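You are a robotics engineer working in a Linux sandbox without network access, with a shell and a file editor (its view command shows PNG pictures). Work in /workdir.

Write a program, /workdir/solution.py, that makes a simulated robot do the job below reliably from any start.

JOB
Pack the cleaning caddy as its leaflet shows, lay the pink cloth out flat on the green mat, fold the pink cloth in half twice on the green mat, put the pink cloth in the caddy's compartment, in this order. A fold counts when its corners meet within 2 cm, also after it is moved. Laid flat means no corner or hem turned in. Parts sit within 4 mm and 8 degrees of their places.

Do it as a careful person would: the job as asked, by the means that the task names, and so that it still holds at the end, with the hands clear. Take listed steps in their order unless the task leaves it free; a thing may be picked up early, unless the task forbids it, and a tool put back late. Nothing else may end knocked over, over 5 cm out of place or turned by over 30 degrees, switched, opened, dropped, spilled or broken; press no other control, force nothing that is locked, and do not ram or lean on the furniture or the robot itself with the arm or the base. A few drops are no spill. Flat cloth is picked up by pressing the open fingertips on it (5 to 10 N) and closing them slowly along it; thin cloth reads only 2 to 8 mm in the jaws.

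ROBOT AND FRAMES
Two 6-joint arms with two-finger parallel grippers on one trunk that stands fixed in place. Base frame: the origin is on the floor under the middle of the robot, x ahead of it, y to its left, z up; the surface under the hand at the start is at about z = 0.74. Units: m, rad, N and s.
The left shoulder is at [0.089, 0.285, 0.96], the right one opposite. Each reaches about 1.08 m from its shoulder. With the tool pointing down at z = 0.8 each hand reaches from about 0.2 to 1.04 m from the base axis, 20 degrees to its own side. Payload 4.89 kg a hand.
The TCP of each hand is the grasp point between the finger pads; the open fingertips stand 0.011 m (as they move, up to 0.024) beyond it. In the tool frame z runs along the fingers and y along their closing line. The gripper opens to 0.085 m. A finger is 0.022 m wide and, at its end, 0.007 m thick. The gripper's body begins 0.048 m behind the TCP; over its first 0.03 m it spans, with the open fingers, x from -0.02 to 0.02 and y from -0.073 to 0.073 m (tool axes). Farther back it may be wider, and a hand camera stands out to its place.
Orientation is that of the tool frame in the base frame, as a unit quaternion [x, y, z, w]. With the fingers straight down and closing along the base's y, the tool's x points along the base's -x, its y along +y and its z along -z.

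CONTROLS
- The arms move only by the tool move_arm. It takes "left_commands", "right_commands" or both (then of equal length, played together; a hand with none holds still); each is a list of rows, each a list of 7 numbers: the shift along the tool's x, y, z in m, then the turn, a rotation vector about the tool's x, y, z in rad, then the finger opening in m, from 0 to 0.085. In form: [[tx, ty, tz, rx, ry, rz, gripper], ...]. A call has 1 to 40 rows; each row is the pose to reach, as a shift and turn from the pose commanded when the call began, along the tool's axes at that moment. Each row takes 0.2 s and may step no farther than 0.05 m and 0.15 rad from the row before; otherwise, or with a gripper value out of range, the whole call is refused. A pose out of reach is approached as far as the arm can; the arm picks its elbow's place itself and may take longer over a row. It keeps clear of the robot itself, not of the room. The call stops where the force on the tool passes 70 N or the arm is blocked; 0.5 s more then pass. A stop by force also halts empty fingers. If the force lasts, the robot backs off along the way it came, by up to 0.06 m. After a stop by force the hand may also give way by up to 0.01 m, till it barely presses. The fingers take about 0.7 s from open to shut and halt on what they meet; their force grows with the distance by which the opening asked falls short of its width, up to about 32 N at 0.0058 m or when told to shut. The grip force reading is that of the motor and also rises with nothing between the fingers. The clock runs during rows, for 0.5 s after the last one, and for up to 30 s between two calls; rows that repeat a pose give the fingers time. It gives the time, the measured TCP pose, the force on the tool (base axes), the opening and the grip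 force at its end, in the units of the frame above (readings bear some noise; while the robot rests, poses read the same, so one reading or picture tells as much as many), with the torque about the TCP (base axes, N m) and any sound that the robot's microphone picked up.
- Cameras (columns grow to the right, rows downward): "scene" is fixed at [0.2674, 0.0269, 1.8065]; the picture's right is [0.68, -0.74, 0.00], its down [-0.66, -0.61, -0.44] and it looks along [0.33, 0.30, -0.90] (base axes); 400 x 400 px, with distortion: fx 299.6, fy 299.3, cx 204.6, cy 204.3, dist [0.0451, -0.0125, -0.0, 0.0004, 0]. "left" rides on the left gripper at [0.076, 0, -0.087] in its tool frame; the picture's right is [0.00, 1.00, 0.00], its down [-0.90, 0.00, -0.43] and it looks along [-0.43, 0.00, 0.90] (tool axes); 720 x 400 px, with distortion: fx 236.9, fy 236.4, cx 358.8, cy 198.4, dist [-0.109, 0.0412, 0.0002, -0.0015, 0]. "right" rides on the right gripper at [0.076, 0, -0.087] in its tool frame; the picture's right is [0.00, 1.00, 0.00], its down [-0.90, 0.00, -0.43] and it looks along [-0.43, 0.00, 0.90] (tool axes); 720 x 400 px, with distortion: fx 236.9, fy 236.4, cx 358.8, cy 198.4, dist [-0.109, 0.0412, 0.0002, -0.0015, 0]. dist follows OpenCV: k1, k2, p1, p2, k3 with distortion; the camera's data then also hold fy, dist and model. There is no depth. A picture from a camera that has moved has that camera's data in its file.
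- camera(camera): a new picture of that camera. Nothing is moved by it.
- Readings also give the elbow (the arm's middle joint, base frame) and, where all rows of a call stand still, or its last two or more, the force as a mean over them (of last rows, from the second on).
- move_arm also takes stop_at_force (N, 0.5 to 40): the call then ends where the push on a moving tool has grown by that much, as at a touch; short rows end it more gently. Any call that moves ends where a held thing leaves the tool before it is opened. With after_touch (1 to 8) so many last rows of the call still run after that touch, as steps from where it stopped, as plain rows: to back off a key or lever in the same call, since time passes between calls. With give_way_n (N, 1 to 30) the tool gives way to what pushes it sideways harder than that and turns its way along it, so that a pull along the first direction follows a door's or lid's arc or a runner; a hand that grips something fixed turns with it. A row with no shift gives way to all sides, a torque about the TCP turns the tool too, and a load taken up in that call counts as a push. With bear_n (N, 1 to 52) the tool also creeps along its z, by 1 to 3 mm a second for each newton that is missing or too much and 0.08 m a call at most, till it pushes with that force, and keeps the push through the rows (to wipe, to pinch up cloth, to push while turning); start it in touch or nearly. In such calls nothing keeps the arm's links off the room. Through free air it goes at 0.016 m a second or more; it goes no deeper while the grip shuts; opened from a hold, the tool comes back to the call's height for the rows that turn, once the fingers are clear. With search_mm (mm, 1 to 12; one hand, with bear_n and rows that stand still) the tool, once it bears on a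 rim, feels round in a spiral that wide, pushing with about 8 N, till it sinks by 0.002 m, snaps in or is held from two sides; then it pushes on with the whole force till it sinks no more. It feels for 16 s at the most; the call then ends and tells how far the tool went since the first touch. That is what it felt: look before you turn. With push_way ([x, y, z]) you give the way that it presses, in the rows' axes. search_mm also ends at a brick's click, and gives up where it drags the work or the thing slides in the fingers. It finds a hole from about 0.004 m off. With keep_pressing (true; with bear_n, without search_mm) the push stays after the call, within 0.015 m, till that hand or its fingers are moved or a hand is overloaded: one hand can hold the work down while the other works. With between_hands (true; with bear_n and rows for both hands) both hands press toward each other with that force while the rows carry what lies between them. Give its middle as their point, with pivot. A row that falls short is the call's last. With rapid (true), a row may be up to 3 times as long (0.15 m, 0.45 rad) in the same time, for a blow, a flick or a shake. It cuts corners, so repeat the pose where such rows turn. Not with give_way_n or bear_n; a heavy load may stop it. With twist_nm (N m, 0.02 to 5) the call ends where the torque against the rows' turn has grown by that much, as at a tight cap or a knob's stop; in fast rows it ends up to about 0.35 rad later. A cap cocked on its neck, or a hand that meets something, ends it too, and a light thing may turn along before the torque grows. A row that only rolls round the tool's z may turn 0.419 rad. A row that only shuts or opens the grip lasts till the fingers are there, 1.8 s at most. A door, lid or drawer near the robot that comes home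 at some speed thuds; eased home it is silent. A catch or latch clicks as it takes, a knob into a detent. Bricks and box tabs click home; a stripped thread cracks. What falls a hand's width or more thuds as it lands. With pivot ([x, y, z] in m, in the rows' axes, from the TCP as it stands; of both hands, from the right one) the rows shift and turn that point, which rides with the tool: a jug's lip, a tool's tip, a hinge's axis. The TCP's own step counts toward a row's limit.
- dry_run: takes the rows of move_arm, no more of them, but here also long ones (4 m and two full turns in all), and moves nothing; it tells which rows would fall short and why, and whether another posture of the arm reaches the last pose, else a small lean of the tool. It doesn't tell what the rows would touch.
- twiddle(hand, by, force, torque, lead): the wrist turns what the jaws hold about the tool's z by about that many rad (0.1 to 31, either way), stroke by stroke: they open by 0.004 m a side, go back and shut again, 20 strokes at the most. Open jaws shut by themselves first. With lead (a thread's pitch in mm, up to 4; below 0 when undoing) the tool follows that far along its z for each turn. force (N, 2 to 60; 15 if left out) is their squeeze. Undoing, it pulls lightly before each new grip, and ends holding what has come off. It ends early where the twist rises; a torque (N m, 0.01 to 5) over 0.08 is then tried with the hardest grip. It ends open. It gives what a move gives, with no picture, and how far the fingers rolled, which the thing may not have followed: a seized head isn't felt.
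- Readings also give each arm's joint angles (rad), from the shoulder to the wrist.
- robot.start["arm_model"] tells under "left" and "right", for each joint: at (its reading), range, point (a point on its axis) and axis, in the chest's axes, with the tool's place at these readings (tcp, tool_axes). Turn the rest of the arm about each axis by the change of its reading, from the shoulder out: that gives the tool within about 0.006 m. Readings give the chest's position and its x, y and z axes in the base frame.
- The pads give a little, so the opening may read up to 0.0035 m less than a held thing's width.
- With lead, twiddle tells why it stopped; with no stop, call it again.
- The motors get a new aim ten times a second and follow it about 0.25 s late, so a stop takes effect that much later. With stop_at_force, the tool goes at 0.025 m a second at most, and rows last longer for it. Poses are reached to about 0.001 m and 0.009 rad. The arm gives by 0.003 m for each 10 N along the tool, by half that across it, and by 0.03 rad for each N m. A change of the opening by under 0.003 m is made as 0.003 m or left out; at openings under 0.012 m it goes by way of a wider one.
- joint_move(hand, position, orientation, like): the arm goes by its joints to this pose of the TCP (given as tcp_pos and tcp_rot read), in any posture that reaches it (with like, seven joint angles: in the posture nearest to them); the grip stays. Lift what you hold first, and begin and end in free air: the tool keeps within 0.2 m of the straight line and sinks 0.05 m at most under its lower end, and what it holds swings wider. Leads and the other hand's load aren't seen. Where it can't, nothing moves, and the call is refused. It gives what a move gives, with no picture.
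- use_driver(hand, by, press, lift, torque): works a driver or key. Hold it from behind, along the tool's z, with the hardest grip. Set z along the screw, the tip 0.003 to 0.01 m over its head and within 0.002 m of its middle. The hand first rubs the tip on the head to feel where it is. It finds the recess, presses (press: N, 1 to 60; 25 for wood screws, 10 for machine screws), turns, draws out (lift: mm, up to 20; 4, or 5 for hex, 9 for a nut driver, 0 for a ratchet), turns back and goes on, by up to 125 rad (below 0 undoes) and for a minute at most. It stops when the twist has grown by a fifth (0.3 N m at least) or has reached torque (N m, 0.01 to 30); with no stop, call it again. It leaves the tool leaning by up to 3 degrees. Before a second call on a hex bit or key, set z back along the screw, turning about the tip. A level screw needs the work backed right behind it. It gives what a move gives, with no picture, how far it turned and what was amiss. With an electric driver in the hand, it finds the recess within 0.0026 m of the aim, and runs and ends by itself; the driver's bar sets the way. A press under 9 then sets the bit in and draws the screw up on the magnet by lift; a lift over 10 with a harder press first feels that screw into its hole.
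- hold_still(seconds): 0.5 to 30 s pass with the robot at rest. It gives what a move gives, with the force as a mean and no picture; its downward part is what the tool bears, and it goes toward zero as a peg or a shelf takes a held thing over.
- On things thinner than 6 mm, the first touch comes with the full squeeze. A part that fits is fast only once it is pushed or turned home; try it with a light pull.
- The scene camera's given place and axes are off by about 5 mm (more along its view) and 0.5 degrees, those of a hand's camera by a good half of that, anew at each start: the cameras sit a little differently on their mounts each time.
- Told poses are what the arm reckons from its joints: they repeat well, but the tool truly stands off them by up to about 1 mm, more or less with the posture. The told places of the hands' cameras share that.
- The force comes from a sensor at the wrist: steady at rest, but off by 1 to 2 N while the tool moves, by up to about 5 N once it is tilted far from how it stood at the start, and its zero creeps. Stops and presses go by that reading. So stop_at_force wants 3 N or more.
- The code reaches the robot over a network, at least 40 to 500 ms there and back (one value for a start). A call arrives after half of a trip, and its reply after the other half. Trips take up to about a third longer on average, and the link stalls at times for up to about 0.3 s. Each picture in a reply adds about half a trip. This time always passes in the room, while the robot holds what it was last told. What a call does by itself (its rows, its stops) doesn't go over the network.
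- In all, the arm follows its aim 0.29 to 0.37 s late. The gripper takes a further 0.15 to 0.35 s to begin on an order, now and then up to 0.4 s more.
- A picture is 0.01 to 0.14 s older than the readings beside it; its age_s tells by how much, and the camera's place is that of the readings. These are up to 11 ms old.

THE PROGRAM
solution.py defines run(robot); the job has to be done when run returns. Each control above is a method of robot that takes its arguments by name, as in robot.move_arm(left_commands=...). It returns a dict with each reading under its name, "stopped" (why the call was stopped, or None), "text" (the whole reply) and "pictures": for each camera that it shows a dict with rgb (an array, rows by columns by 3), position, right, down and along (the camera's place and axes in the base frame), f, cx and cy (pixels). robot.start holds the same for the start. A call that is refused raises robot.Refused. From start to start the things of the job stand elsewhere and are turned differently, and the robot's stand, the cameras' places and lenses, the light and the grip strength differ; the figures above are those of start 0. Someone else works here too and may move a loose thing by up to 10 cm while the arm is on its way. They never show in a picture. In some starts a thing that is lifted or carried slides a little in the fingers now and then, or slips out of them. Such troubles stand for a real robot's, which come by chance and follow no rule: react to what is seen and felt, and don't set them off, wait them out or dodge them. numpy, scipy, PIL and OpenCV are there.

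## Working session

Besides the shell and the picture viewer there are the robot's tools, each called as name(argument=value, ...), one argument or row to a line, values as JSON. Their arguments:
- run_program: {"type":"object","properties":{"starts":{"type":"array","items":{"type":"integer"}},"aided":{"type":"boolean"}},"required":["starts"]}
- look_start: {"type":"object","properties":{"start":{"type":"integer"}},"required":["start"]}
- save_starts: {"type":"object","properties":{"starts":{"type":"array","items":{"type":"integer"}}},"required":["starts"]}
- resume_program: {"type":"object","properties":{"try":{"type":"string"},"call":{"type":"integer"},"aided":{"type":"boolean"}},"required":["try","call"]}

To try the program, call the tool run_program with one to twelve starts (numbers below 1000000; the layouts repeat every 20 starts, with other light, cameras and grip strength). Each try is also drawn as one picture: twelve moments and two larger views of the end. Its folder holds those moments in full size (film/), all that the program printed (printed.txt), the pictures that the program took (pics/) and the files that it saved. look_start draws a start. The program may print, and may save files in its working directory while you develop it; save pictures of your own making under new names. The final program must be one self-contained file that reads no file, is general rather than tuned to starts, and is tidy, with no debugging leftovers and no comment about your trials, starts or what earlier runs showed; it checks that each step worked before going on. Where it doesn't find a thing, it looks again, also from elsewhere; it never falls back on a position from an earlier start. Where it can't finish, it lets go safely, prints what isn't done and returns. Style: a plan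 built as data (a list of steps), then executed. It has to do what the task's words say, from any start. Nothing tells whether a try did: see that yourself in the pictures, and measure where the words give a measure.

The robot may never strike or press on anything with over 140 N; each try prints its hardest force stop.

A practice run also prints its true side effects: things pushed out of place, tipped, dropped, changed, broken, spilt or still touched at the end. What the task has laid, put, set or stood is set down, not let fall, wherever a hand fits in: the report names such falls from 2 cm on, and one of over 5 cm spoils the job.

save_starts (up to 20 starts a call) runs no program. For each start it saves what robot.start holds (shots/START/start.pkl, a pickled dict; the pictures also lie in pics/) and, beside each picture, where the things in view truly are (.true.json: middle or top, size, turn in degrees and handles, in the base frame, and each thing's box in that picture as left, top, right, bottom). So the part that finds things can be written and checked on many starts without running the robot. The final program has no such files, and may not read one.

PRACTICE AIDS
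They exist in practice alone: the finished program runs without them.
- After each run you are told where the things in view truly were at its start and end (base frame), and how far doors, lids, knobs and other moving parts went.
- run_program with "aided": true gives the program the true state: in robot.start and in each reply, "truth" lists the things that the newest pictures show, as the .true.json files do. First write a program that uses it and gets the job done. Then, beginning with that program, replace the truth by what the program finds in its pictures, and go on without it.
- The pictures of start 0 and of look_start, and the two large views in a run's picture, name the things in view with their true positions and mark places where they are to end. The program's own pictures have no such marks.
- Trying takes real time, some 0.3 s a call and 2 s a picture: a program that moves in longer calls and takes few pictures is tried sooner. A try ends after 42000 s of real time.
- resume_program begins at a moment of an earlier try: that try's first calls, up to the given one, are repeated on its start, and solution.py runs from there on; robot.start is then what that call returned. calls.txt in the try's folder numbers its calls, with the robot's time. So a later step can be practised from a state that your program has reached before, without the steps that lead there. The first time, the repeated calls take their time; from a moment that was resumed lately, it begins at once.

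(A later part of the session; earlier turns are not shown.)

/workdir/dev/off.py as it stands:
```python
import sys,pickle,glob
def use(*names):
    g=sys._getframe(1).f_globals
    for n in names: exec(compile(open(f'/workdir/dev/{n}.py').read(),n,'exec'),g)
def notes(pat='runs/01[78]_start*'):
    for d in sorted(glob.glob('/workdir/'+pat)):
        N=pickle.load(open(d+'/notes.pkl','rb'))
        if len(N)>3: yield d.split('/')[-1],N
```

```bash
cd /workdir; cat dev/j_fold.py dev/z_debug.py dev/r4.py dev/r2.py; cat dev/short.sh dev/brief.sh dev/zoom.py dev/snaps.py
```

```text
# ---------------------------------------------------------------- folding and stowing

def draping(lean):
    """Stations that lay a hanging fold down. The fingers lean before it lands, lest its layers shift on each other."""
    return (0.17, 0.17, lean), (0.15, 0.138, lean), (0.088, 0.102, lean), (0, 0.01 + 0.01 * lean, 0.85 * lean)


def framed(outline, toward):
    """The fitted corners, so ordered that the last two lie toward this direction, and how far the outline strays."""
    corners, stray = outline.frame()
    first = np.argmin((corners + np.roll(corners, -1, 0)) @ toward)
    return np.roll(corners, -first, 0), stray


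def check_folded(outline, toward, length, width):
    corners, stray = framed(outline, toward)
    sides = np.linalg.norm(corners - np.roll(corners, -1, 0), axis=1)
    log('   folded? sides', sides.round(4), 'stray %.4f' % stray)
    if stray > 0.02 or np.abs(sides - [width, length, width, length]).max() > 0.025:
        raise Trouble('the fold is not neat')


def plan_drape(bench, ends, inset, opening, ways, lean):
    """How both hands can pinch the line between these ends, lift it and lay it down along one of these ways; or None."""
    rig, plans = bench.rig, []
    for (left, right), way, flips in itertools.product((ends, ends[::-1]), ways, itertools.product((0, np.pi), repeat=2)):
        across, middle, half = unit(left - right), (left + right) / 2, np.linalg.norm(left - right) / 2 - inset
        spots = {hand: Spot(middle + half * SIDE[hand] * across, SIDE[hand] * across, flip, opening) for hand, flip in zip(HANDS, flips)}
        for swing in wrap(angle_of(way) - angle_of(across) + np.array([-0.5, 0.5]) * np.pi):
            if abs(swing) > 2.0 or not all(wrist_allows(hand, spot.yaw, spot.yaw + swing) for hand, spot in spots.items()):
                continue
            lift, lay = {}, {}
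            for hand, spot in spots.items():
                lift[hand] = [tip_pose(rig, hand, at(middle + share * (bench.zone.middle - 0.1 * way - middle)
                                                     + half * SIDE[hand] * heading(angle_of(across) + share * swing), MAT_Z + 0.17),
                                       down(spot.yaw + share * swing)) for share in np.linspace(0, 1, 2 + int(abs(swing) / 0.28))]
                end = bench.zone.middle + 0.08 * way + half * SIDE[hand] * heading(angle_of(across) + swing)
                lay[hand] = laying_way(rig, hand, end, way, spot.yaw + swing, draping(lean))
            gap = leeway(bench, {hand: approach + lift[hand] + lay[hand] for hand, approach in pinch_ways(bench, spots).items()})
            if gap > -0.02:
                plans.append((min(gap, 0.01) - 0.001 * sum(abs(spot.yaw) for spot in spots.values()), spots, lift, lay, way))
    log('   drapes', [round(plan[0], 3) for plan in plans])
    return max(plans, key=lambda plan: plan[0])[1:] if plans else None


def drape(bench, plan, least, layers):
    """Lifts the cloth by its middle line, so that its halves hang together, and lays them down. Returns the fold's side."""
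    if not plan:
        raise Trouble('the middle of the cloth is out of reach')
    spots, lift, lay, way = plan
    pinch(bench, spots, least)
    show(bench, 'pinched')
    carry(bench.rig, {hand: lift[hand] + lay[hand][:1] for hand in HANDS}, step=0.03, rest=4)
    show(bench, 'hang')
    carry(bench.rig, {hand: lay[hand][1:] for hand in HANDS}, step=0.025, rest=1)
    let_go(bench.rig, HANDS, 0.025)
    show(bench, 'folded')
    bench.cloth = see_cloth(bench, bench.zone.middle, 0.28, MAT_Z + 0.002 * layers, -np.pi / 2 if layers == 2 else 0.0)
    return way


def fold_once(bench):
    corners, _ = framed(bench.cloth, heading(0))
    ends = (corners[0] + corners[3]) / 2, (corners[1] + corners[2]) / 2
    way = drape(bench, plan_drape(bench, ends, 0.018, 0.04, heading(np.array([-0.5, 0.5]) * np.pi).T, 0.6), 0.00215, 2)
    check_folded(bench.cloth, way, CLOTH / 2, CLOTH)


def fold_again(bench):
    corners, _ = framed(bench.cloth, heading(0))
    ends = (corners[0] + corners[3]) / 2, (corners[1] + corners[2]) / 2
    way = drape(bench, plan_drape(bench, ends, 0.015, 0.045, [heading(np.pi)], 0.95), 0.003, 4)
    check_folded(bench.cloth, way, CLOTH / 2, CLOTH / 2)


def stow(bench):
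    """Bites the folded cloth at its last fold, with the hand aslant, and lays it into the compartment."""
    rig = bench.rig
    corners, _ = framed(bench.cloth, heading(np.pi))
    edge, yaw, lean = (corners[2] + corners[3]) / 2 + [0.002, 0], angle_of(corners[2] - corners[3]), 0.7
    out = heading(yaw + np.pi / 2)
    turn = Rot.from_rotvec(lean * np.cross(UP, at(out, 0))) * down(yaw)

    def bite(back, opening, rise=0.0):
        lower_tip = at(edge + back * out, MAT_Z + 0.002 + 0.007 * np.sin(lean) + rise)
        return lower_tip - turn.apply([0, opening / 2, tip_reach(opening)]), turn, opening

    travel(rig, bench.room, 'left', *bite(0.02, 0.05, 0.06))
    rig.follow({'left': [bite(0.015, 0.05), bite(0.002, 0.05)]})
    rig.follow({'left': [bite(0.002 - 0.02 * t, 0.05 - 0.034 * t) for t in np.linspace(0, 1, 9)[1:]]})
    rig.fingers(['left'], [0.01, 0, 0])
    show(bench, 'bitten')
    if not holding(rig, ['left']):
        let_go(rig, ['left'])
        raise Trouble('the fingers have missed the cloth')
    carry(rig, {'left': [tip_pose(rig, 'left', at(edge - back * out, MAT_Z + rise), turn) for back, rise in ((0.045, 0.1), (0.07, 0.185))]},
          step=0.02)
    show(bench, 'up')
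    caddy = bench.caddy
    way, middle = -heading(caddy.yaw), caddy.place(Caddy.COMPARTMENT)
    lay = laying_way(rig, 'left', middle + 0.066 * way, way, caddy.yaw + np.pi / 2,
                     ((0.115, 0.19, 0.8), (0.115, 0.142, 0.8), (0.068, 0.108, 0.8), (0, 0.03, 0.6)))
    log('   leeway', leeway(bench, {'left': lay}))
    carry(rig, {'left': lay[:1]}, step=0.03, rest=4)
    show(bench, 'over')
    carry(rig, {'left': lay[1:]}, step=0.02, rest=1)
    let_go(rig, ['left'], 0.022)
    show(bench, 'stowed')
    outline = see_cloth(bench, middle, 0.27, Caddy.FLOOR_Z + 0.009)
    check_folded(outline, way, CLOTH / 2, CLOTH / 2)
    log('   in caddy', np.abs(caddy.own(outline.line) - Caddy.COMPARTMENT).max(0), outline.middle - middle)

# ---------------------------------------------------------------- debugging aids
import time, pickle
MODEL = {'left': {'at': [-0.21502, -0.09809, 0.0, 1.86785, 1.77238, 1.56957, -0.21433], 'range': [[-2.96706, 2.96706], [-1.65806, 1.95477], [0.0, 0.0], [0.03491, 2.86234], [-1.15192, 4.76475], [-2.96706, 2.96706], [-3.05433, 3.05433]], 'point': [[0.06, 0.42, 0.0], [0.0894, 0.2852, 0.0], [0.0894, 0.2852, 0.0], [0.0208, 0.4043, 0.423], [0.3962, 0.4863, 0.3455], [0.4233, 0.3622, 0.3455], [0.5213, 0.3835, 0.2458]], 'axis': [[0.0, 0.0, -1.0], [-0.2133, 0.977, 0.0], [0.0, 0.0, 0.0], [-0.2133, 0.977, 0.0], [0.2133, -0.977, 0.0], [0.977, 0.2133, 0.0029], [-0.003, 0.0006, 1.0]], 'slides': [False, False, False, False, False, False, False], 'tcp': [0.5218, 0.3834, 0.1038], 'tool_axes': [[-1.0, -0.0007, -0.003], [-0.0007, 1.0, -0.0006], [0.003, -0.0006, -1.0]]}, 'right': {'at': [0.47578, 0.366, 0.0, 1.45491, 1.82143, 1.57097, 0.47543], 'range': [[-2.96706, 2.96706], [-1.65806, 1.95477], [0.0, 0.0], [0.03491, 2.86234], [-1.15192, 4.76475], [-2.96706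, 2.96706], [-3.05433, 3.05433]], 'point': [[0.06, -0.42, 0.0], [-0.0032, -0.2973, 0.0], [-0.0032, -0.2973, 0.0], [0.192, -0.3441, 0.3968], [0.5296, -0.1702, 0.2998], [0.4715, -0.0573, 0.2998], [0.5604, -0.0115, 0.1998]], 'axis': [[0.0, 0.0, 1.0], [-0.458, 0.8889, 0.0], [0.0, 0.0, 0.0], [-0.458, 0.8889, 0.0], [0.458, -0.8889, 0.0], [-0.8889, -0.458, -0.0005], [0.0005, 0.0, -1.0]], 'slides': [False, False, False, False, False, False, False], 'tcp': [0.5605, -0.0115, 0.0578], 'tool_axes': [[-1.0, -0.0003, -0.0005], [-0.0003, 1.0, 0.0], [0.0005, 0.0, -1.0]]}}
_LOG = open('log.txt', 'w', buffering=1)
def log(*a): print(*a, file=_LOG)
class Spy:
    def __init__(s, robot):
        s._r = robot; s.start = robot.start; s.Refused = robot.Refused; s.truth = {t['name']: t for t in robot.start.get('truth') or []}; s.n = 0; s.clock = 0
        s.resumed = 'arm_model' not in s.start
        if 'left_tcp_pos' not in s.start: s.start = s.hold_still(seconds=0.5)
        s.start = dict(s.start); s.start.setdefault('arm_model', MODEL)
    def __getattr__(s, name):
        f = getattr(s._r, name)
        def call(**kw):
            t = time.time(); r = f(**kw); s.n += 1
            for x in r.get('truth') or []: s.truth[x['name']] = x
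            if 'clock' in r:
                s.clock = r['clock']
                hs = [h for h in HANDS if h + '_commands' in kw or kw.get('hand') == h] or HANDS
                log('#%d t=%.1f' % (s.n, r['clock']), *['%s%s F%s%s w%.4f' % (h[0], r[h + '_tcp_pos'], r[h + '_contact_force'], ' M%s' % r[h + '_moment'] if 'bear_n' in kw else '', r[h + '_grip_width']) for h in hs],
                      *['%s=%s' % (k, v) for k, v in kw.items() if 'commands' not in k and k != 'push_way'], ('STOP ' + r['stopped'][:150]) if r['stopped'] else '', *[l for l in r['text'].split('\n') if 'sound' in l or 'heard' in l or 'felt' in l], '(%.0fs)' % (time.time() - t))
            elif name == 'camera':
                c = [x for x in r.get('truth') or [] if x['name'] == 'pink cloth']
                log('#%d pic %s' % (s.n, kw['camera']), *(['cloth', c[0]['own_corners'], 'open', c[0]['lies_open'], 'top', c[0]['top_z']] if c and SHOW_CLOTH[0] else []))
            return r
        return call
SHOW_CLOTH = [True]
SHOT = [0]; RECORDS = []; VARIANT = 0; ROUNDS = 11; TRIAL = dict(depth=0.028, opening=0.04, press=0); RNG = np.random.default_rng()
def truth_corners(bench):
    c = bench.rig.robot.truth.get('pink cloth')
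    return (np.array(c['own_corners']), c['lies_open']) if c else (np.zeros((4, 3)), 0)
def show(bench, text):
    c, o = truth_corners(bench); d = lambda i, j: int(round(1000 * float(np.linalg.norm(c[i] - c[j]))))
    log('   TRUE', text, c.round(3).tolist(), '01', d(0, 1), '23', d(2, 3), '03', d(0, 3), '12', d(1, 2), '02', d(0, 2), '13', d(1, 3), 'open', o)
def draw(bench, marks=(), text=''):
    view = bench.view; mid = view.on_level(view.centre, MAT_Z)[0] if view.position[2] < 1.08 else bench.zone.middle
    g = Grid(mid, 0.26, 0.001)
    im = (np.clip(view.sample(view.colour, g.points(MAT_Z + 0.002)) * 1.25, 0, 1) * 255).astype(np.uint8)[:, :, ::-1].copy()
    px = lambda p: tuple(int(round(v)) for v in ((np.asarray(p)[:2] - g.low) / g.cell)[::-1])
    for i, p in enumerate(truth_corners(bench)[0]):
        cv2.circle(im, px(view.on_level(view.project(p), MAT_Z)[0]), 6, [(255, 0, 0), (0, 255, 255), (255, 255, 0), (0, 0, 0)][i], 2)
    for p in marks: cv2.drawMarker(im, px(p), (255, 255, 255), cv2.MARKER_TILTED_CROSS, 16, 2)
    im = im[::-1, ::-1].copy()
    cv2.putText(im, '%d o%.2f %s' % (bench.rig.robot.n, truth_corners(bench)[1], text), (4, 26), 0, 0.9, (0, 255, 255), 2)
    cv2.imwrite('snap_%02d.jpg' % SHOT[0], im)
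def record(bench, outline):
    SHOT[0] += 1; draw(bench); v = bench.view; rig = bench.rig
    RECORDS.append(dict(n=rig.robot.n, pic=dict(rgb=v.rgb, position=v.position, right=v.axes[:, 0], down=v.axes[:, 1], along=v.axes[:, 2], f=v.focal[0], fy=v.focal[1], cx=v.centre[0], cy=v.centre[1], dist=v.dist),
                        tcp=rig.position('left'), quat=rig.turn('left').as_quat(), width=rig.width('left'), truth=rig.robot.truth.get('pink cloth'), zone=vars(bench.zone)))
    pickle.dump(RECORDS, open('cloth.pkl', 'wb')); show(bench, 'seen %d' % SHOT[0])
def note_choice(bench, tips, beliefs, taken, score):
    draw(bench, [tips[i].xy for i in taken], 's%.2f' % score)
    RECORDS[-1].update(taken=taken, beliefs=beliefs, tips=[tuple(t) for t in tips]); c = truth_corners(bench)[0]
    log('   CHOICE', taken, round(score, 2), *['%s%d/%.2f/%dmm' % ('*' * (i in taken), np.degrees(t.angle), beliefs[i], 1000 * np.linalg.norm(c[:, :2] - t.xy, axis=1).min()) for i, t in enumerate(tips) if t.angle < 2.5 or i in taken])
def new_trial():
    TRIAL.update(depth=float(RNG.choice([0.022, 0.028])), opening=float(RNG.choice([0.028, 0.034, 0.04])), press=int(RNG.integers(2))); log('   TRIAL', TRIAL)
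def note_pinch(bench, spots, attempt):
    c = truth_corners(bench)[0]
    for h, spot in spots.items():
        d = np.linalg.norm(c - tip_of(bench.rig, h), axis=1)
        log('   PINCH', h, 'try', attempt, 'open %.3f w %.4f' % (spot.opening, bench.rig.width(h)), 'corner', d.argmin(), '%dmm' % (1000 * d.min()))
def note_hang(bench, spots):
    c = truth_corners(bench)[0]
    log('   HANG', *['%s %s' % (h[0], (1000 * np.linalg.norm(c - tip_of(bench.rig, h), axis=1)).astype(int).tolist()) for h in spots], 'drop', (1000 * (tip_of(bench.rig, list(spots)[0])[2] - c[:, 2])).astype(int).tolist())
def pic_of(v):
    return dict(rgb=v.rgb, position=v.position, right=v.axes[:, 0], down=v.axes[:, 1], along=v.axes[:, 2], f=v.focal[0], fy=v.focal[1], cx=v.centre[0], cy=v.centre[1], dist=v.dist)
def second_view(bench):
    rig = bench.rig; rig.go('left', rig.position('left') + [0, 0.17, -0.06]); v = bench.look()
    RECORDS[-1]['second'] = dict(pic=pic_of(v), tcp=rig.position('left'), quat=rig.turn('left').as_quat(), width=rig.width('left'))
def setup19(robot):
    rig = Rig(robot); SHOW_CLOTH[0] = False
    bench = Bench(rig); bench.corner = np.array([0.406, 0.577]); bench.room = Room(0.598, 0.775); bench.room.things['caddy'] = Caddy((0.66, 0.385), 0)
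    for item, xy in zip(ITEMS, [(0.504, 0.42), (0.488, 0.181), (0.46, 0.535), (0.483, 0.339), (0.463, 0.277), (0.44, 0.449)]): bench.room.things[item.name] = shape_of(item, at(xy, MAT_Z))
    bench.zone = Zone(0.406, 0.775, -0.25, 0.17)
    return bench
def run(robot):
    robot = Spy(robot); bench = setup19(robot); rig = bench.rig
    outline = see_cloth(bench); flatness(outline)
    plan = plan_smooth(bench, outline)
    if plan: smooth(bench, *plan); outline = see_cloth(bench); flatness(outline)
    bench.cloth = outline
    for step in (fold_once, fold_again, stow):
        try: log('==', step.__name__); step(bench)
        except Trouble as e: log('TROUBLE', e); print('TROUBLE', step.__name__, e); break
    print('clock', robot.clock)
def run(robot):
    global VARIANT
    robot = Spy(robot); rig = Rig(robot); SHOW_CLOTH[0] = False
    bench = Bench(rig); VARIANT = int(np.asarray(robot.start['pictures']['left']['rgb']).sum()) % 4; log('VARIANT', VARIANT)
    survey(bench)
    for item in ITEMS:
        for k in range(3):
            try:
                log('== pack', item.name); pack(bench, item); break
            except Trouble as e:
                log('TROUBLE', e); print('TROUBLE', e)
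    for step in (find_zone, lay_flat, fold_once, fold_again, stow):
        try: log('==', step.__name__); step(bench)
        except Trouble as e: log('TROUBLE', e); print('TROUBLE', step.__name__, e); break
    print('clock', robot.clock)
#!/bin/bash
grep -E 'TRUE|STOP|TROUBLE|\?|==|PINCH|leeway|caddy' $1/log.txt | grep -v 'TRUE seen' | cut -c1-230 | sed -E 's/TRUE ([a-z 0-9]+) \[\[.*\]\]/\1/'
#!/bin/bash
for d in "$@"; do echo "=== $d"; sed -n '/== lay_flat/,$p' $d/log.txt | grep -E 'MOVE|PINCH|span|TROUBLE|flat\?|^== ' | sed -E 's/ +flat\? sides.*stray 0.(...) area (....).*/\n s\1 a\2/; s/ +MOVE (.{4}).*/ \1/; s/ +PINCH (.)[a-z]* try (.) open 0.0(..) w 0.0(...) corner (.) ([0-9]+)mm/ \1:w\4c\5@\6/; s/TROUBLE the cloth has slipped from the fingers/SLIP/; s/ +span 0.(...) way / sp\1 /' | tr '\n' '~' | sed 's/~~/ |/g; s/~/ /g; s/w0/w/g' | tr -s ' '; echo; done
import sys,os; sys.path.insert(0,'/workdir/dev')
from off import *
use('a_core','b_room','c_sight','d_items','h_outline')
# usage: zoom.py cols half cell run:k,k ...
cols=int(sys.argv[1]); half=float(sys.argv[2]); cell=float(sys.argv[3]); ims=[]
for a in sys.argv[4:]:
    d,ks=a.split(':'); R=pickle.load(open(sorted(glob.glob('/workdir/runs/*'+d+'/cloth.pkl'))[-1],'rb'))
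    for r in ([r for r in R if str(r['n']) in ks.split(',')] if ks[0]!='-' else R[int(ks):]):
        v=View(r['pic'],r['tcp'],Rot.from_quat(r['quat']),r['width']); o=spot_cloth(v); g=Grid(o.middle,half,cell); P=g.points(MAT_Z+0.003)
        c=v.sample(v.colour,P); m=cloth_mask(v,P); L=c[...,0]; w=ndimage.gaussian_filter(m*1.,0.03/cell); base=ndimage.gaussian_filter(L*m,0.03/cell)/np.maximum(w,1e-3)
        im=np.clip(c*1.25,0,1); e=np.clip(0.65+2.2*(L/np.maximum(base,1e-3)-1),0,1); im[m]=(e[...,None]*[1,0.75,0.85])[m]; im=(im*255).astype(np.uint8)[:,:,::-1].copy()
        px=lambda p: tuple(int(round(x)) for x in ((np.asarray(p)[:2]-g.low)/g.cell)[::-1])
        if r['truth']:
          for i,p in enumerate(r['truth']['own_corners']): cv2.circle(im,px(v.on_level(v.project(p),MAT_Z+0.003)[0]),5,[(255,0,0),(0,255,255),(255,255,0),(0,0,0)][i],2)
        for i in r.get('taken',()): cv2.drawMarker(im,px(r['tips'][i][0]),(255,255,255),cv2.MARKER_TILTED_CROSS,14,1)
        im=im[::-1,::-1].copy(); cv2.putText(im,'%s #%d %.2f'%(d[-3:],r['n'],r['truth']['lies_open'] if r['truth'] else 0),(3,14),0,0.5,(0,255,255),1); ims.append(im[:int(2*half/cell),:int(2*half/cell)])
while len(ims)%cols: ims.append(ims[0]*0)
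cv2.imwrite('/workdir/my/a.png',np.vstack([np.hstack(ims[i:i+cols]) for i in range(0,len(ims),cols)]))
import sys,glob,cv2,numpy as np
# usage: snaps.py size maxcols dir...
size=int(sys.argv[1]); mc=int(sys.argv[2]); rows=[]
for d in sys.argv[3:]:
    ims=[cv2.resize(cv2.imread(f),(size,size),interpolation=cv2.INTER_AREA) for f in sorted(glob.glob(d+'/**/snap_*.jpg',recursive=True))[1:]]
    for im in ims: cv2.putText(im,d.split('/')[-1][-8:],(4,size-6),0,0.45,(255,255,255),1)
    rows+=[ims[i:i+mc] for i in range(0,len(ims),mc)]
n=max(map(len,rows))
cv2.imwrite('/workdir/my/a.png',np.vstack([np.hstack(r+[np.zeros((size,size,3),np.uint8)]*(n-len(r))) for r in rows]))
```

```bash
cd /workdir; cat runs/024_start19/log.txt | cut -c1-330; python3 dev/zoom.py 2 0.17 0.0005 024_start19:-3
```

```text
#1 t=117.5 l[0.5927, -0.04, 1.1127] F[0.0, -0.2, 0.1] w0.0848 r[0.3661, -0.3495, 1.0602] F[0.2, -0.8, 0.2] w0.0851  (3s)
#2 pic left
   TRUE seen 1 [[0.742, 0.106, 0.741], [0.455, 0.116, 0.744], [0.453, -0.177, 0.741], [0.735, -0.175, 0.744]] 01 287 23 282 03 281 12 293 02 404 13 404 open 0.95
   flat? sides [0.298 0.284 0.281 0.287] stray 0.007 area 0.955 [0.024 0.039 0.038 0.024]
   stroke lack 0.003 0
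   stroke lack 0.006 0
   stroke lack 0.009 4
   stroke lack 0.010 4
#3 t=121.8 l[0.7149, 0.0781, 0.7711] F[0.5, 0.3, 0.0] w0.0304 r[0.4833, -0.1471, 0.7697] F[0.2, -0.3, 0.3] w0.0294  (8s)
#4 t=124.1 l[0.7263, 0.0889, 0.7653] F[-1.0, -1.7, 4.9] M[0.01, 0.13, 0.02] w0.0304 r[0.4719, -0.1586, 0.765] F[1.3, 1.5, 4.0] M[0.05, 0.04, 0.0] w0.0294 bear_n=4  (14s)
   TRUE stroked [[0.755, 0.112, 0.745], [0.465, 0.108, 0.744], [0.443, -0.186, 0.741], [0.736, -0.175, 0.744]] 01 290 23 293 03 288 12 295 02 431 13 392 open 0.95
#5 t=128.5 l[0.4876, 0.0868, 0.7679] F[0.4, 0.4, 0.0] w0.0304 r[0.7092, -0.1424, 0.768] F[0.4, -0.3, 0.5] w0.0294  (16s)
#6 t=130.8 l[0.4764, 0.0994, 0.7651] F[1.6, -1.0, 4.5] M[-0.08, 0.06, 0.01] w0.0304 r[0.7207, -0.1544, 0.7649] F[-1.4, 1.2, 4.9] M[0.03, 0.02, 0.01] w0.0301 bear_n=4  (15s)
   TRUE stroked [[0.752, 0.112, 0.741], [0.455, 0.124, 0.745], [0.458, -0.172, 0.742], [0.754, -0.184, 0.742]] 01 297 23 296 03 296 12 296 02 409 13 429 open 1.0
#7 t=134.3 l[0.5914, -0.0414, 1.1113] F[0.3, 0.1, -0.6] w0.0851 r[0.3659, -0.3512, 1.0581] F[0.5, -0.8, -0.1] w0.0851  (12s)
#8 pic left
   TRUE seen 2 [[0.769, 0.096, 0.741], [0.475, 0.109, 0.744], [0.474, -0.186, 0.743], [0.766, -0.195, 0.741]] 01 294 23 292 03 291 12 295 02 408 13 421 open 1.0
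   flat? sides [0.295 0.294 0.291 0.294] stray 0.003 area 0.996 [0.011 0.012 0.016 0.003]
== fold_once
   drapes [0.007, 0.007, 0.007, 0.007]
#9 t=141.1 l[0.6222, 0.0857, 0.7684] F[0.5, -0.4, -0.1] w0.0403 r[0.6214, -0.1725, 0.7695] F[-0.3, -0.4, 0.5] w0.0400  (12s)
#10 t=149.4 l[0.6228, 0.0851, 0.7658] F[0.6, -1.0, 6.4] M[0.06, 0.05, 0.02] w0.0035 r[0.6215, -0.173, 0.7656] F[-0.3, -0.2, 5.3] M[0.18, -0.04, 0.01] w0.0029 bear_n=7  (61s)
   PINCH left try 0 open 0.040 w 0.0035 corner 0 131mm
   PINCH right try 0 open 0.040 w 0.0029 corner 2 131mm
   TRUE pinched [[0.753, 0.1, 0.741], [0.492, 0.107, 0.744], [0.491, -0.189, 0.743], [0.751, -0.197, 0.741]] 01 261 23 260 03 297 12 296 02 390 13 399 open 0.9
#11 t=155.6 l[0.7142, 0.0371, 0.9266] F[0.9, 0.3, 0.2] w0.0026 r[0.4569, 0.0375, 0.9263] F[1.9, 0.5, -3.2] w0.0029  (56s)
   TRUE hang [[0.729, 0.055, 0.773], [0.735, 0.065, 0.78], [0.44, 0.058, 0.779], [0.435, 0.043, 0.773]] 01 14 23 17 03 294 12 295 02 289 13 301 open 0.13
#12 t=158.8 l[0.7118, -0.129, 0.7772] F[1.5, 0.1, 0.3] w0.0026 r[0.4584, -0.1317, 0.7768] F[1.6, 0.6, -2.2] w0.0029  (29s)
#13 t=160.2 l[0.7119, -0.1289, 0.7773] F[1.2, 0.5, 0.0] w0.0256 r[0.4585, -0.1316, 0.7767] F[1.6, 0.2, -2.0] w0.0250  (11s)
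#14 t=161.4 l[0.7032, -0.1559, 0.8406] F[1.1, 0.2, -0.5] w0.0253 r[0.458, -0.1656, 0.8376] F[1.0, 0.4, -3.0] w0.0250  (6s)
   TRUE folded [[0.73, 0.01, 0.743], [0.738, 0.012, 0.745], [0.443, 0.012, 0.745], [0.435, 0.01, 0.742]] 01 8 23 9 03 295 12 295 02 287 13 303 open 0.51
#15 t=168.0 l[0.5857, -0.1028, 0.9226] F[0.8, 0.1, -0.1] w0.0848 r[0.3676, -0.3499, 1.061] F[0.0, -0.2, -0.2] w0.0851  (11s)
#16 pic left
   TRUE seen 3 [[0.73, 0.01, 0.743], [0.738, 0.012, 0.745], [0.443, 0.012, 0.745], [0.435, 0.01, 0.742]] 01 8 23 9 03 295 12 295 02 287 13 303 open 0.51
   folded? sides [0.3035 0.1484 0.2965 0.1509] stray 0.0062
== fold_again
   drapes [np.float64(-0.008)]
#17 t=173.8 l[0.5871, 0.0032, 0.769] F[0.5, 0.1, 0.0] w0.0448 r[0.5874, -0.1159, 0.7691] F[0.1, -0.7, 0.4] w0.0451  (12s)
#18 t=181.8 l[0.5882, 0.0027, 0.7667] F[1.3, -0.4, 6.5] M[-0.03, 0.06, 0.0] w0.0038 r[0.5877, -0.1163, 0.7659] F[1.0, -0.1, 6.9] M[0.13, 0.08, 0.02] w0.0038 bear_n=7  (86s)
   PINCH left try 0 open 0.045 w 0.0038 corner 0 124mm
   PINCH right try 0 open 0.045 w 0.0038 corner 0 179mm
   TRUE pinched [[0.712, 0.013, 0.744], [0.72, 0.013, 0.746], [0.461, 0.012, 0.745], [0.453, 0.009, 0.742]] 01 8 23 9 03 259 12 259 02 251 13 267 open 0.45
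#19 t=186.8 l[0.6557, 0.0199, 0.9207] F[3.2, -0.2, -0.2] w0.0026 r[0.6555, -0.0989, 0.9208] F[1.7, 3.5, -1.4] w0.0035  (56s)
   TRUE hang [[0.695, 0.024, 0.775], [0.696, 0.035, 0.789], [0.669, 0.028, 0.773], [0.684, 0.017, 0.765]] 01 18 23 20 03 16 12 32 02 26 13 32 open 0.09
#20 t=189.9 l[0.4882, 0.0198, 0.7761] F[2.6, -0.5, -0.6] w0.0026 r[0.4888, -0.1001, 0.7763] F[1.7, 2.4, -0.9] w0.0035  (30s)
#21 t=191.5 l[0.4884, 0.0196, 0.7763] F[2.4, -0.5, -0.3] w0.0256 r[0.4889, -0.1002, 0.7763] F[1.4, 2.4, -0.9] w0.0250  (10s)
#22 t=192.8 l[0.4376, 0.0197, 0.824] F[2.8, -0.4, -0.5] w0.0256 r[0.4382, -0.1005, 0.8243] F[1.1, 2.7, -1.0] w0.0250  (7s)
   TRUE folded [[0.641, 0.026, 0.743], [0.635, 0.036, 0.747], [0.625, 0.029, 0.741], [0.638, 0.017, 0.741]] 01 12 23 18 03 10 12 14 02 16 13 20 open 0.27
#23 t=195.1 l[0.4579, 0.0142, 0.875] F[2.2, 0.1, -0.4] w0.0851 r[0.4292, -0.1273, 0.8919] F[0.6, 1.7, 0.1] w0.0851  (5s)
#24 pic left
   TRUE seen 4 [[0.641, 0.026, 0.743], [0.635, 0.036, 0.747], [0.625, 0.029, 0.741], [0.638, 0.017, 0.741]] 01 12 23 18 03 10 12 14 02 16 13 20 open 0.27
   folded? sides [0.1581 0.1463 0.1631 0.1497] stray 0.0176
== stow
#25 t=197.4 l[0.4579, 0.0141, 0.875] F[2.1, -0.1, -0.3] w0.0506  (5s)
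#26 t=199.7 l[0.4864, 0.0262, 0.8521] F[1.4, -0.4, -1.0] w0.0506  (4s)
#27 t=205.5 l[0.4827, -0.0359, 0.7882] F[-0.9, 10.5, 1.5] w0.0506  (10s)
#28 t=207.3 l[0.483, -0.0362, 0.7882] F[-0.5, 10.8, 1.6] w0.0464  (4s)
#29 t=209.1 l[0.4829, -0.0364, 0.7877] F[-0.4, 11.1, 2.6] w0.0000  (3s)
   TRUE bitten [[0.641, 0.026, 0.743], [0.635, 0.036, 0.747], [0.625, 0.029, 0.741], [0.638, 0.017, 0.741]] 01 12 23 18 03 10 12 14 02 16 13 20 open 0.27
#30 t=210.8 l[0.4826, -0.0363, 0.7877] F[0.5, 10.7, 1.8] w0.0400  (3s)
#31 t=212.0 l[0.4531, -0.0263, 0.8343] F[27.6, 10.5, -22.4] w0.0400  (3s)
TROUBLE the fingers have missed the cloth
```

View /workdir/my/a.png

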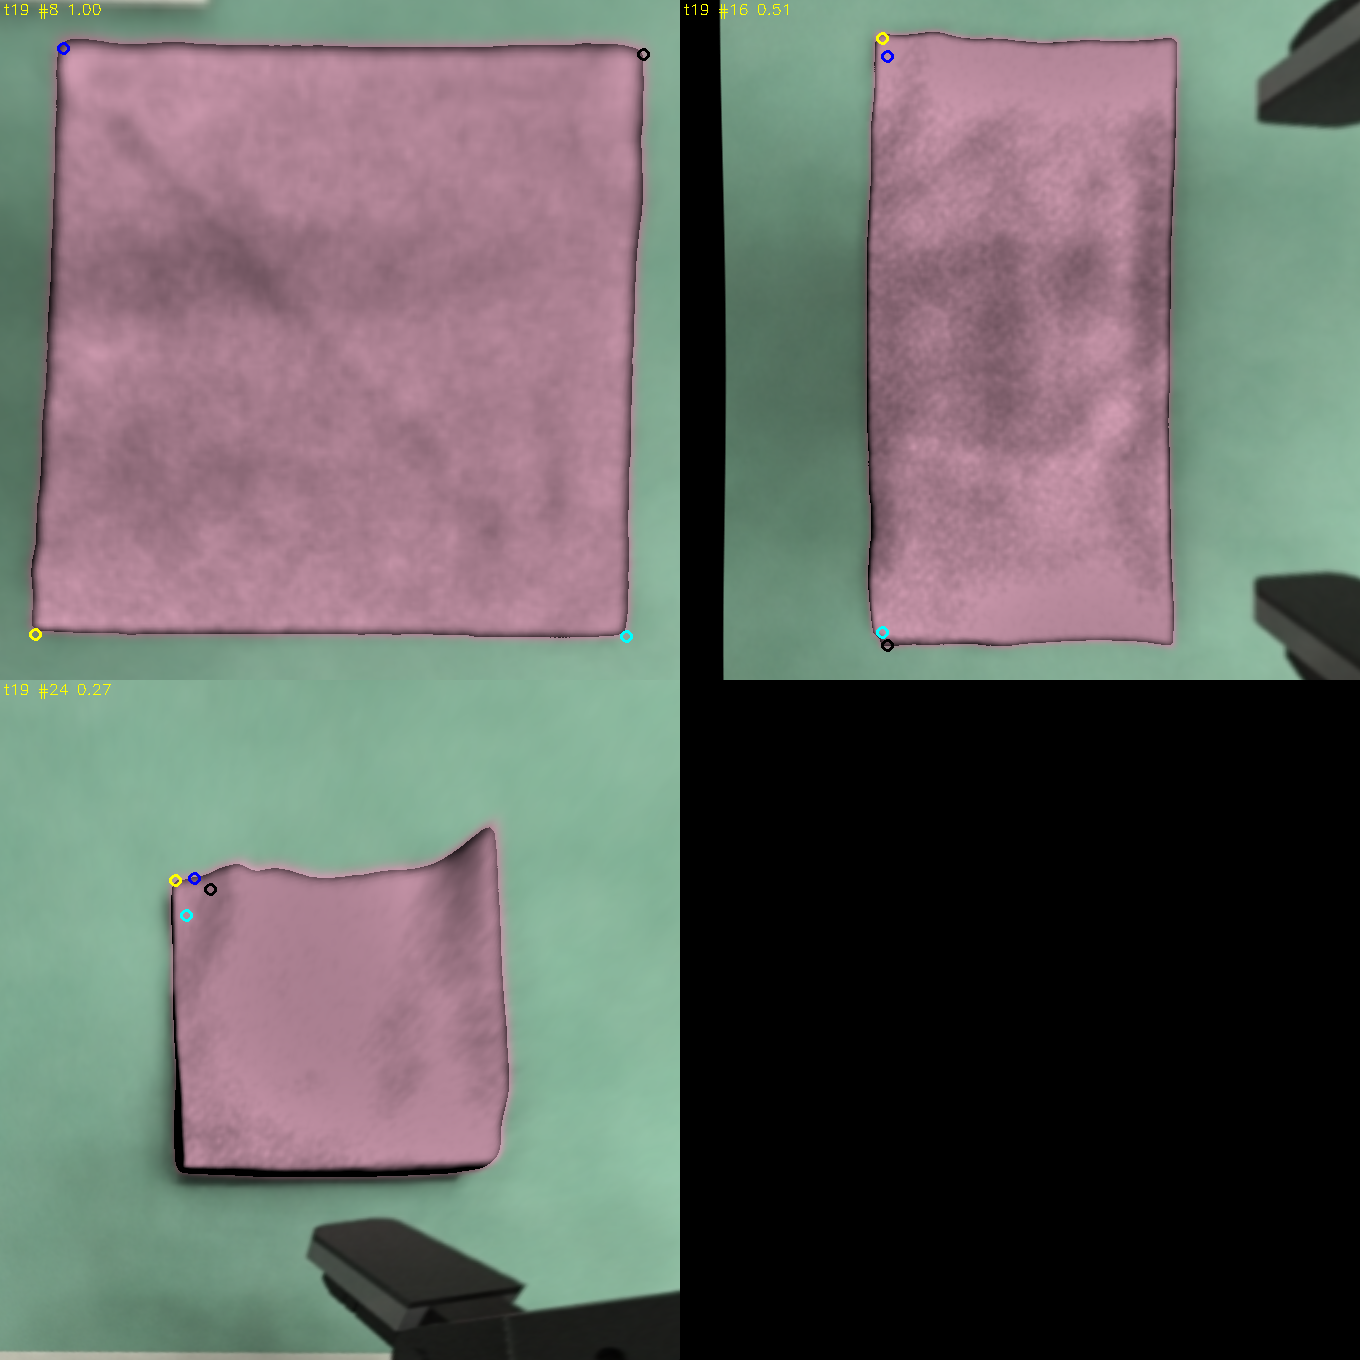

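```bash
cd /workdir; ls runs/024_start19; tail -15 runs/024_start19/calls.txt | cut -c1-400; cat runs/024_start19/printed.txt | tail -20 | cut -c1-400; cat dev/off.py
```

```text
calls.txt
cloth.pkl
film
film.png
log.txt
pics
printed.txt
snap_01.jpg
snap_02.jpg
snap_03.jpg
snap_04.jpg
solution.py
62 173.8 s move_arm
63 181.8 s move_arm
64 186.8 s move_arm
65 189.9 s move_arm
66 191.5 s move_arm
67 192.8 s move_arm
68 195.1 s move_arm
69 195.3 s camera
70 197.4 s move_arm
71 199.7 s move_arm
72 205.5 s move_arm
73 207.3 s move_arm
74 209.1 s move_arm
75 210.8 s move_arm
76 212.0 s move_arm
TROUBLE stow the fingers have missed the cloth
clock 212.0
import sys,pickle,glob
def use(*names):
    g=sys._getframe(1).f_globals
    for n in names: exec(compile(open(f'/workdir/dev/{n}.py').read(),n,'exec'),g)
def notes(pat='runs/01[78]_start*'):
    for d in sorted(glob.glob('/workdir/'+pat)):
        N=pickle.load(open(d+'/notes.pkl','rb'))
        if len(N)>3: yield d.split('/')[-1],N
```

```bash
cd /workdir; sed -n '/fold_once/,$p' runs/023_start19/log.txt | cut -c1-260; grep -m3 -A25 '"pink cloth"' shots/0/*scene*.true.json | head -50
```

```text
== fold_once
   drapes [0.007, 0.007, 0.007, 0.007]
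#11 t=142.6 l[0.6114, 0.1008, 0.7701] F[0.3, -0.1, -0.2] w0.0403 r[0.6094, -0.1589, 0.7688] F[0.3, -0.7, 0.5] w0.0400  (12s)
#12 t=150.9 l[0.6115, 0.0999, 0.7658] F[-0.9, 0.7, 7.0] M[0.07, 0.12, 0.03] w0.0035 r[0.6103, -0.1587, 0.7655] F[-0.9, -1.5, 6.6] M[0.12, 0.07, 0.02] w0.0029 bear_n=7  (68s)
   PINCH left try 0 open 0.040 w 0.0035 corner 0 130mm
   PINCH right try 0 open 0.040 w 0.0029 corner 2 131mm
   TRUE pinched [[0.741, 0.115, 0.741], [0.48, 0.12, 0.745], [0.48, -0.176, 0.741], [0.74, -0.181, 0.741]] 01 261 23 260 03 296 12 296 02 391 13 398 open 0.89
#13 t=156.1 l[0.4579, 0.0604, 0.9309] F[0.7, 0.5, -0.3] w0.0026 r[0.7126, 0.0597, 0.9313] F[0.3, -1.4, -0.3] w0.0029  (42s)
   TRUE hang [[0.438, 0.057, 0.773], [0.439, 0.053, 0.774], [0.733, 0.056, 0.775], [0.732, 0.076, 0.775]] 01 4 23 20 03 295 12 294 02 295 13 294 open 0.1
#14 t=159.4 l[0.4575, -0.1316, 0.7753] F[1.1, 0.4, 0.0] w0.0026 r[0.7153, -0.1324, 0.7764] F[1.2, 0.4, -2.1] w0.0029  (33s)
#15 t=161.0 l[0.4577, -0.1317, 0.7755] F[0.9, 0.3, 0.4] w0.0304 r[0.7148, -0.1321, 0.7763] F[0.9, 0.2, -2.2] w0.0301  (16s)
#16 t=162.3 l[0.458, -0.1656, 0.8373] F[1.3, 0.0, 0.1] w0.0304 r[0.7154, -0.1655, 0.8377] F[1.0, -0.2, -2.5] w0.0301  (7s)
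   TRUE folded [[0.44, 0.011, 0.745], [0.437, 0.01, 0.741], [0.733, 0.008, 0.744], [0.735, 0.012, 0.745]] 01 5 23 5 03 295 12 296 02 293 13 298 open 0.51
#17 t=164.6 l[0.4768, -0.1529, 0.901] F[1.1, -0.1, 0.2] w0.0851 r[0.6762, -0.1862, 0.9182] F[1.0, -0.4, -1.8] w0.0848  (5s)
#18 pic left
   TRUE seen 3 [[0.44, 0.011, 0.745], [0.437, 0.01, 0.741], [0.733, 0.008, 0.744], [0.735, 0.012, 0.745]] 01 5 23 5 03 295 12 296 02 293 13 298 open 0.51
#19 t=166.2 l[0.4768, -0.1528, 0.901] F[0.8, -0.2, 0.2] w0.0851 r[0.6762, -0.1863, 0.9182] F[1.5, -0.5, -1.8] w0.0848 STOP stopped in row 2 (left hand): the arm was blocked (arm near the other arm); the commanded pose is now the measured one (3s)
#20 pic left
   TRUE seen 4 [[0.44, 0.011, 0.745], [0.437, 0.01, 0.741], [0.733, 0.008, 0.744], [0.735, 0.012, 0.745]] 01 5 23 5 03 295 12 296 02 293 13 298 open 0.51
#21 t=167.7 l[0.4768, -0.1528, 0.901] F[1.0, -0.3, 0.4] w0.0851 r[0.6762, -0.1862, 0.9181] F[1.6, -0.3, -1.8] w0.0848 STOP stopped in row 2 (left hand): the arm was blocked (arm near the other arm); the commanded pose is now the measured one (2s)
#22 pic left
   TRUE seen 5 [[0.44, 0.011, 0.745], [0.437, 0.01, 0.741], [0.733, 0.008, 0.744], [0.735, 0.012, 0.745]] 01 5 23 5 03 295 12 296 02 293 13 298 open 0.51
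#23 t=169.6 l[0.4808, -0.1408, 0.9245] F[1.0, -0.3, 0.2] w0.0851 r[0.6752, -0.1865, 0.9188] F[1.2, -0.6, -2.0] w0.0848  (3s)
#24 pic left
   TRUE seen 6 [[0.44, 0.011, 0.745], [0.437, 0.01, 0.741], [0.733, 0.008, 0.744], [0.735, 0.012, 0.745]] 01 5 23 5 03 295 12 296 02 293 13 298 open 0.51
   folded? sides [0.3001 0.1495 0.2976 0.1461] stray 0.0076
== fold_again
   drapes [np.float64(-0.035), np.float64(-0.033), np.float64(-0.033), np.float64(-0.01)]
#25 t=176.0 l[0.5897, -0.0017, 0.7686] F[0.3, 0.3, -0.1] w0.0451 r[0.5883, -0.1205, 0.7684] F[0.1, -0.8, 0.7] w0.0448  (16s)
#26 t=180.1 l[0.5893, -0.0024, 0.7668] F[0.4, -0.3, 6.2] M[0.05, 0.02, 0.03] w0.0051 r[0.5888, -0.1201, 0.7658] F[-0.7, -1.3, 6.7] M[0.09, 0.05, 0.04] w0.0038 bear_n=7  (60s)
   PINCH left try 0 open 0.045 w 0.0051 corner 2 130mm
   PINCH right try 0 open 0.045 w 0.0038 corner 2 183mm
   TRUE pinched [[0.458, 0.011, 0.745], [0.455, 0.01, 0.741], [0.719, 0.009, 0.743], [0.72, 0.013, 0.745]] 01 5 23 5 03 262 12 264 02 261 13 265 open 0.46
#27 t=183.8 l[0.6879, 0.0193, 0.9301] F[0.1, -0.1, -0.3] w0.0051 r[0.6856, -0.0986, 0.9306] F[-0.3, -1.2, -0.4] w0.0038  (43s)
   TRUE hang [[0.664, 0.032, 0.777], [0.671, 0.029, 0.77], [0.679, 0.028, 0.772], [0.693, 0.032, 0.773]] 01 10 23 15 03 29 12 8 02 16 13 22 open 0.07
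#28 t=187.1 l[0.4948, 0.018, 0.7744] F[1.9, -0.2, -0.1] w0.0048 r[0.4945, -0.0997, 0.7748] F[0.8, 1.1, -0.4] w0.0038  (40s)
#29 t=188.7 l[0.4948, 0.018, 0.7743] F[2.0, -0.3, -0.1] w0.0301 r[0.4945, -0.0997, 0.7747] F[0.4, 1.1, -0.6] w0.0301  (11s)
#30 t=190.1 l[0.461, 0.0183, 0.8354] F[2.0, -0.3, -0.9] w0.0301 r[0.4608, -0.1003, 0.8362] F[0.6, 1.5, -1.4] w0.0301  (4s)
   TRUE folded [[0.623, 0.036, 0.743], [0.639, 0.029, 0.743], [0.64, 0.03, 0.745], [0.639, 0.032, 0.748]] 01 17 23 4 03 17 12 2 02 18 13 6 open 0.26
#31 t=194.6 l[0.6481, -0.0398, 0.8628] F[0.3, 0.2, -0.2] w0.0851 r[0.3652, -0.3486, 1.061] F[0.1, -0.7, 0.1] w0.0851  (7s)
#32 pic left
   TRUE seen 7 [[0.623, 0.036, 0.743], [0.639, 0.029, 0.743], [0.64, 0.03, 0.745], [0.639, 0.032, 0.748]] 01 17 23 4 03 17 12 2 02 18 13 6 open 0.26
#33 t=197.3 l[0.5917, -0.0408, 1.1132] F[0.4, 0.2, -0.6] w0.0851 r[0.3662, -0.3502, 1.06] F[-0.4, -0.6, 0.2] w0.0851  (4s)
#34 pic left
   TRUE seen 8 [[0.623, 0.036, 0.743], [0.639, 0.029, 0.743], [0.64, 0.03, 0.745], [0.639, 0.032, 0.748]] 01 17 23 4 03 17 12 2 02 18 13 6 open 0.26
   folded? sides [0.1488 0.1483 0.149  0.1504] stray 0.0032
== stow
#35 t=203.5 l[0.4816, -0.04, 0.8385] F[1.9, -0.2, -0.3] w0.0506  (9s)
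#36 t=204.9 l[0.4993, -0.0387, 0.778] F[2.0, -0.5, -0.5] w0.0506  (4s)
#37 t=207.6 l[0.5041, -0.0394, 0.7703] F[1.7, -0.1, -0.3] w0.0157  (16s)
#38 t=209.6 l[0.5039, -0.0394, 0.7703] F[2.3, -0.1, -0.6] w0.0035  (19s)
   TRUE bitten [[0.638, 0.037, 0.743], [0.655, 0.031, 0.743], [0.655, 0.032, 0.745], [0.655, 0.034, 0.749]] 01 18 23 4 03 18 12 2 02 18 13 7 open 0.26
#39 t=212.7 l[0.576, -0.0383, 0.9444] F[0.5, 0.2, -1.3] w0.0032  (39s)
   TRUE up [[0.536, 0.026, 0.787], [0.545, 0.026, 0.778], [0.553, 0.027, 0.779], [0.573, 0.033, 0.781]] 01 13 23 21 03 38 12 8 02 19 13 29 open 0.07
#40 t=217.2 l[0.7353, 0.3229, 0.9432] F[0.5, -0.2, -0.4] w0.0032  (59s)
   TRUE over [[0.706, 0.389, 0.783], [0.715, 0.387, 0.775], [0.724, 0.389, 0.776], [0.746, 0.394, 0.781]] 01 12 23 23 03 40 12 9 02 19 13 32 open 0.07
#41 t=220.7 l[0.5927, 0.323, 0.7844] F[1.5, -0.2, -0.2] w0.0032  (42s)
#42 t=222.1 l[0.5928, 0.3231, 0.7843] F[1.4, -0.2, -0.2] w0.0304  (11s)
#43 t=223.3 l[0.5649, 0.3229, 0.8493] F[1.5, -0.2, -0.9] w0.0304  (3s)
   TRUE stowed [[0.719, 0.401, 0.748], [0.731, 0.394, 0.748], [0.738, 0.394, 0.748], [0.738, 0.394, 0.756]] 01 14 23 8 03 22 12 7 02 20 13 11 open 0.26
#44 t=227.8 l[0.7225, 0.3228, 0.9117] F[0.2, 0.0, -0.1] w0.0848 r[0.3653, -0.3499, 1.0601] F[0.0, 0.2, -0.4] w0.0851  (8s)
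#45 pic left
   TRUE seen 9 [[0.719, 0.401, 0.748], [0.731, 0.394, 0.748], [0.738, 0.394, 0.748], [0.738, 0.394, 0.756]] 01 14 23 8 03 22 12 7 02 20 13 11 open 0.26
   folded? sides [0.1511 0.1526 0.1482 0.1518] stray 0.0036
   in caddy [0.0828036  0.07801727] [0.00570594 0.000276  ]grep: shots/0/*scene*.true.json: No such file or directory
```

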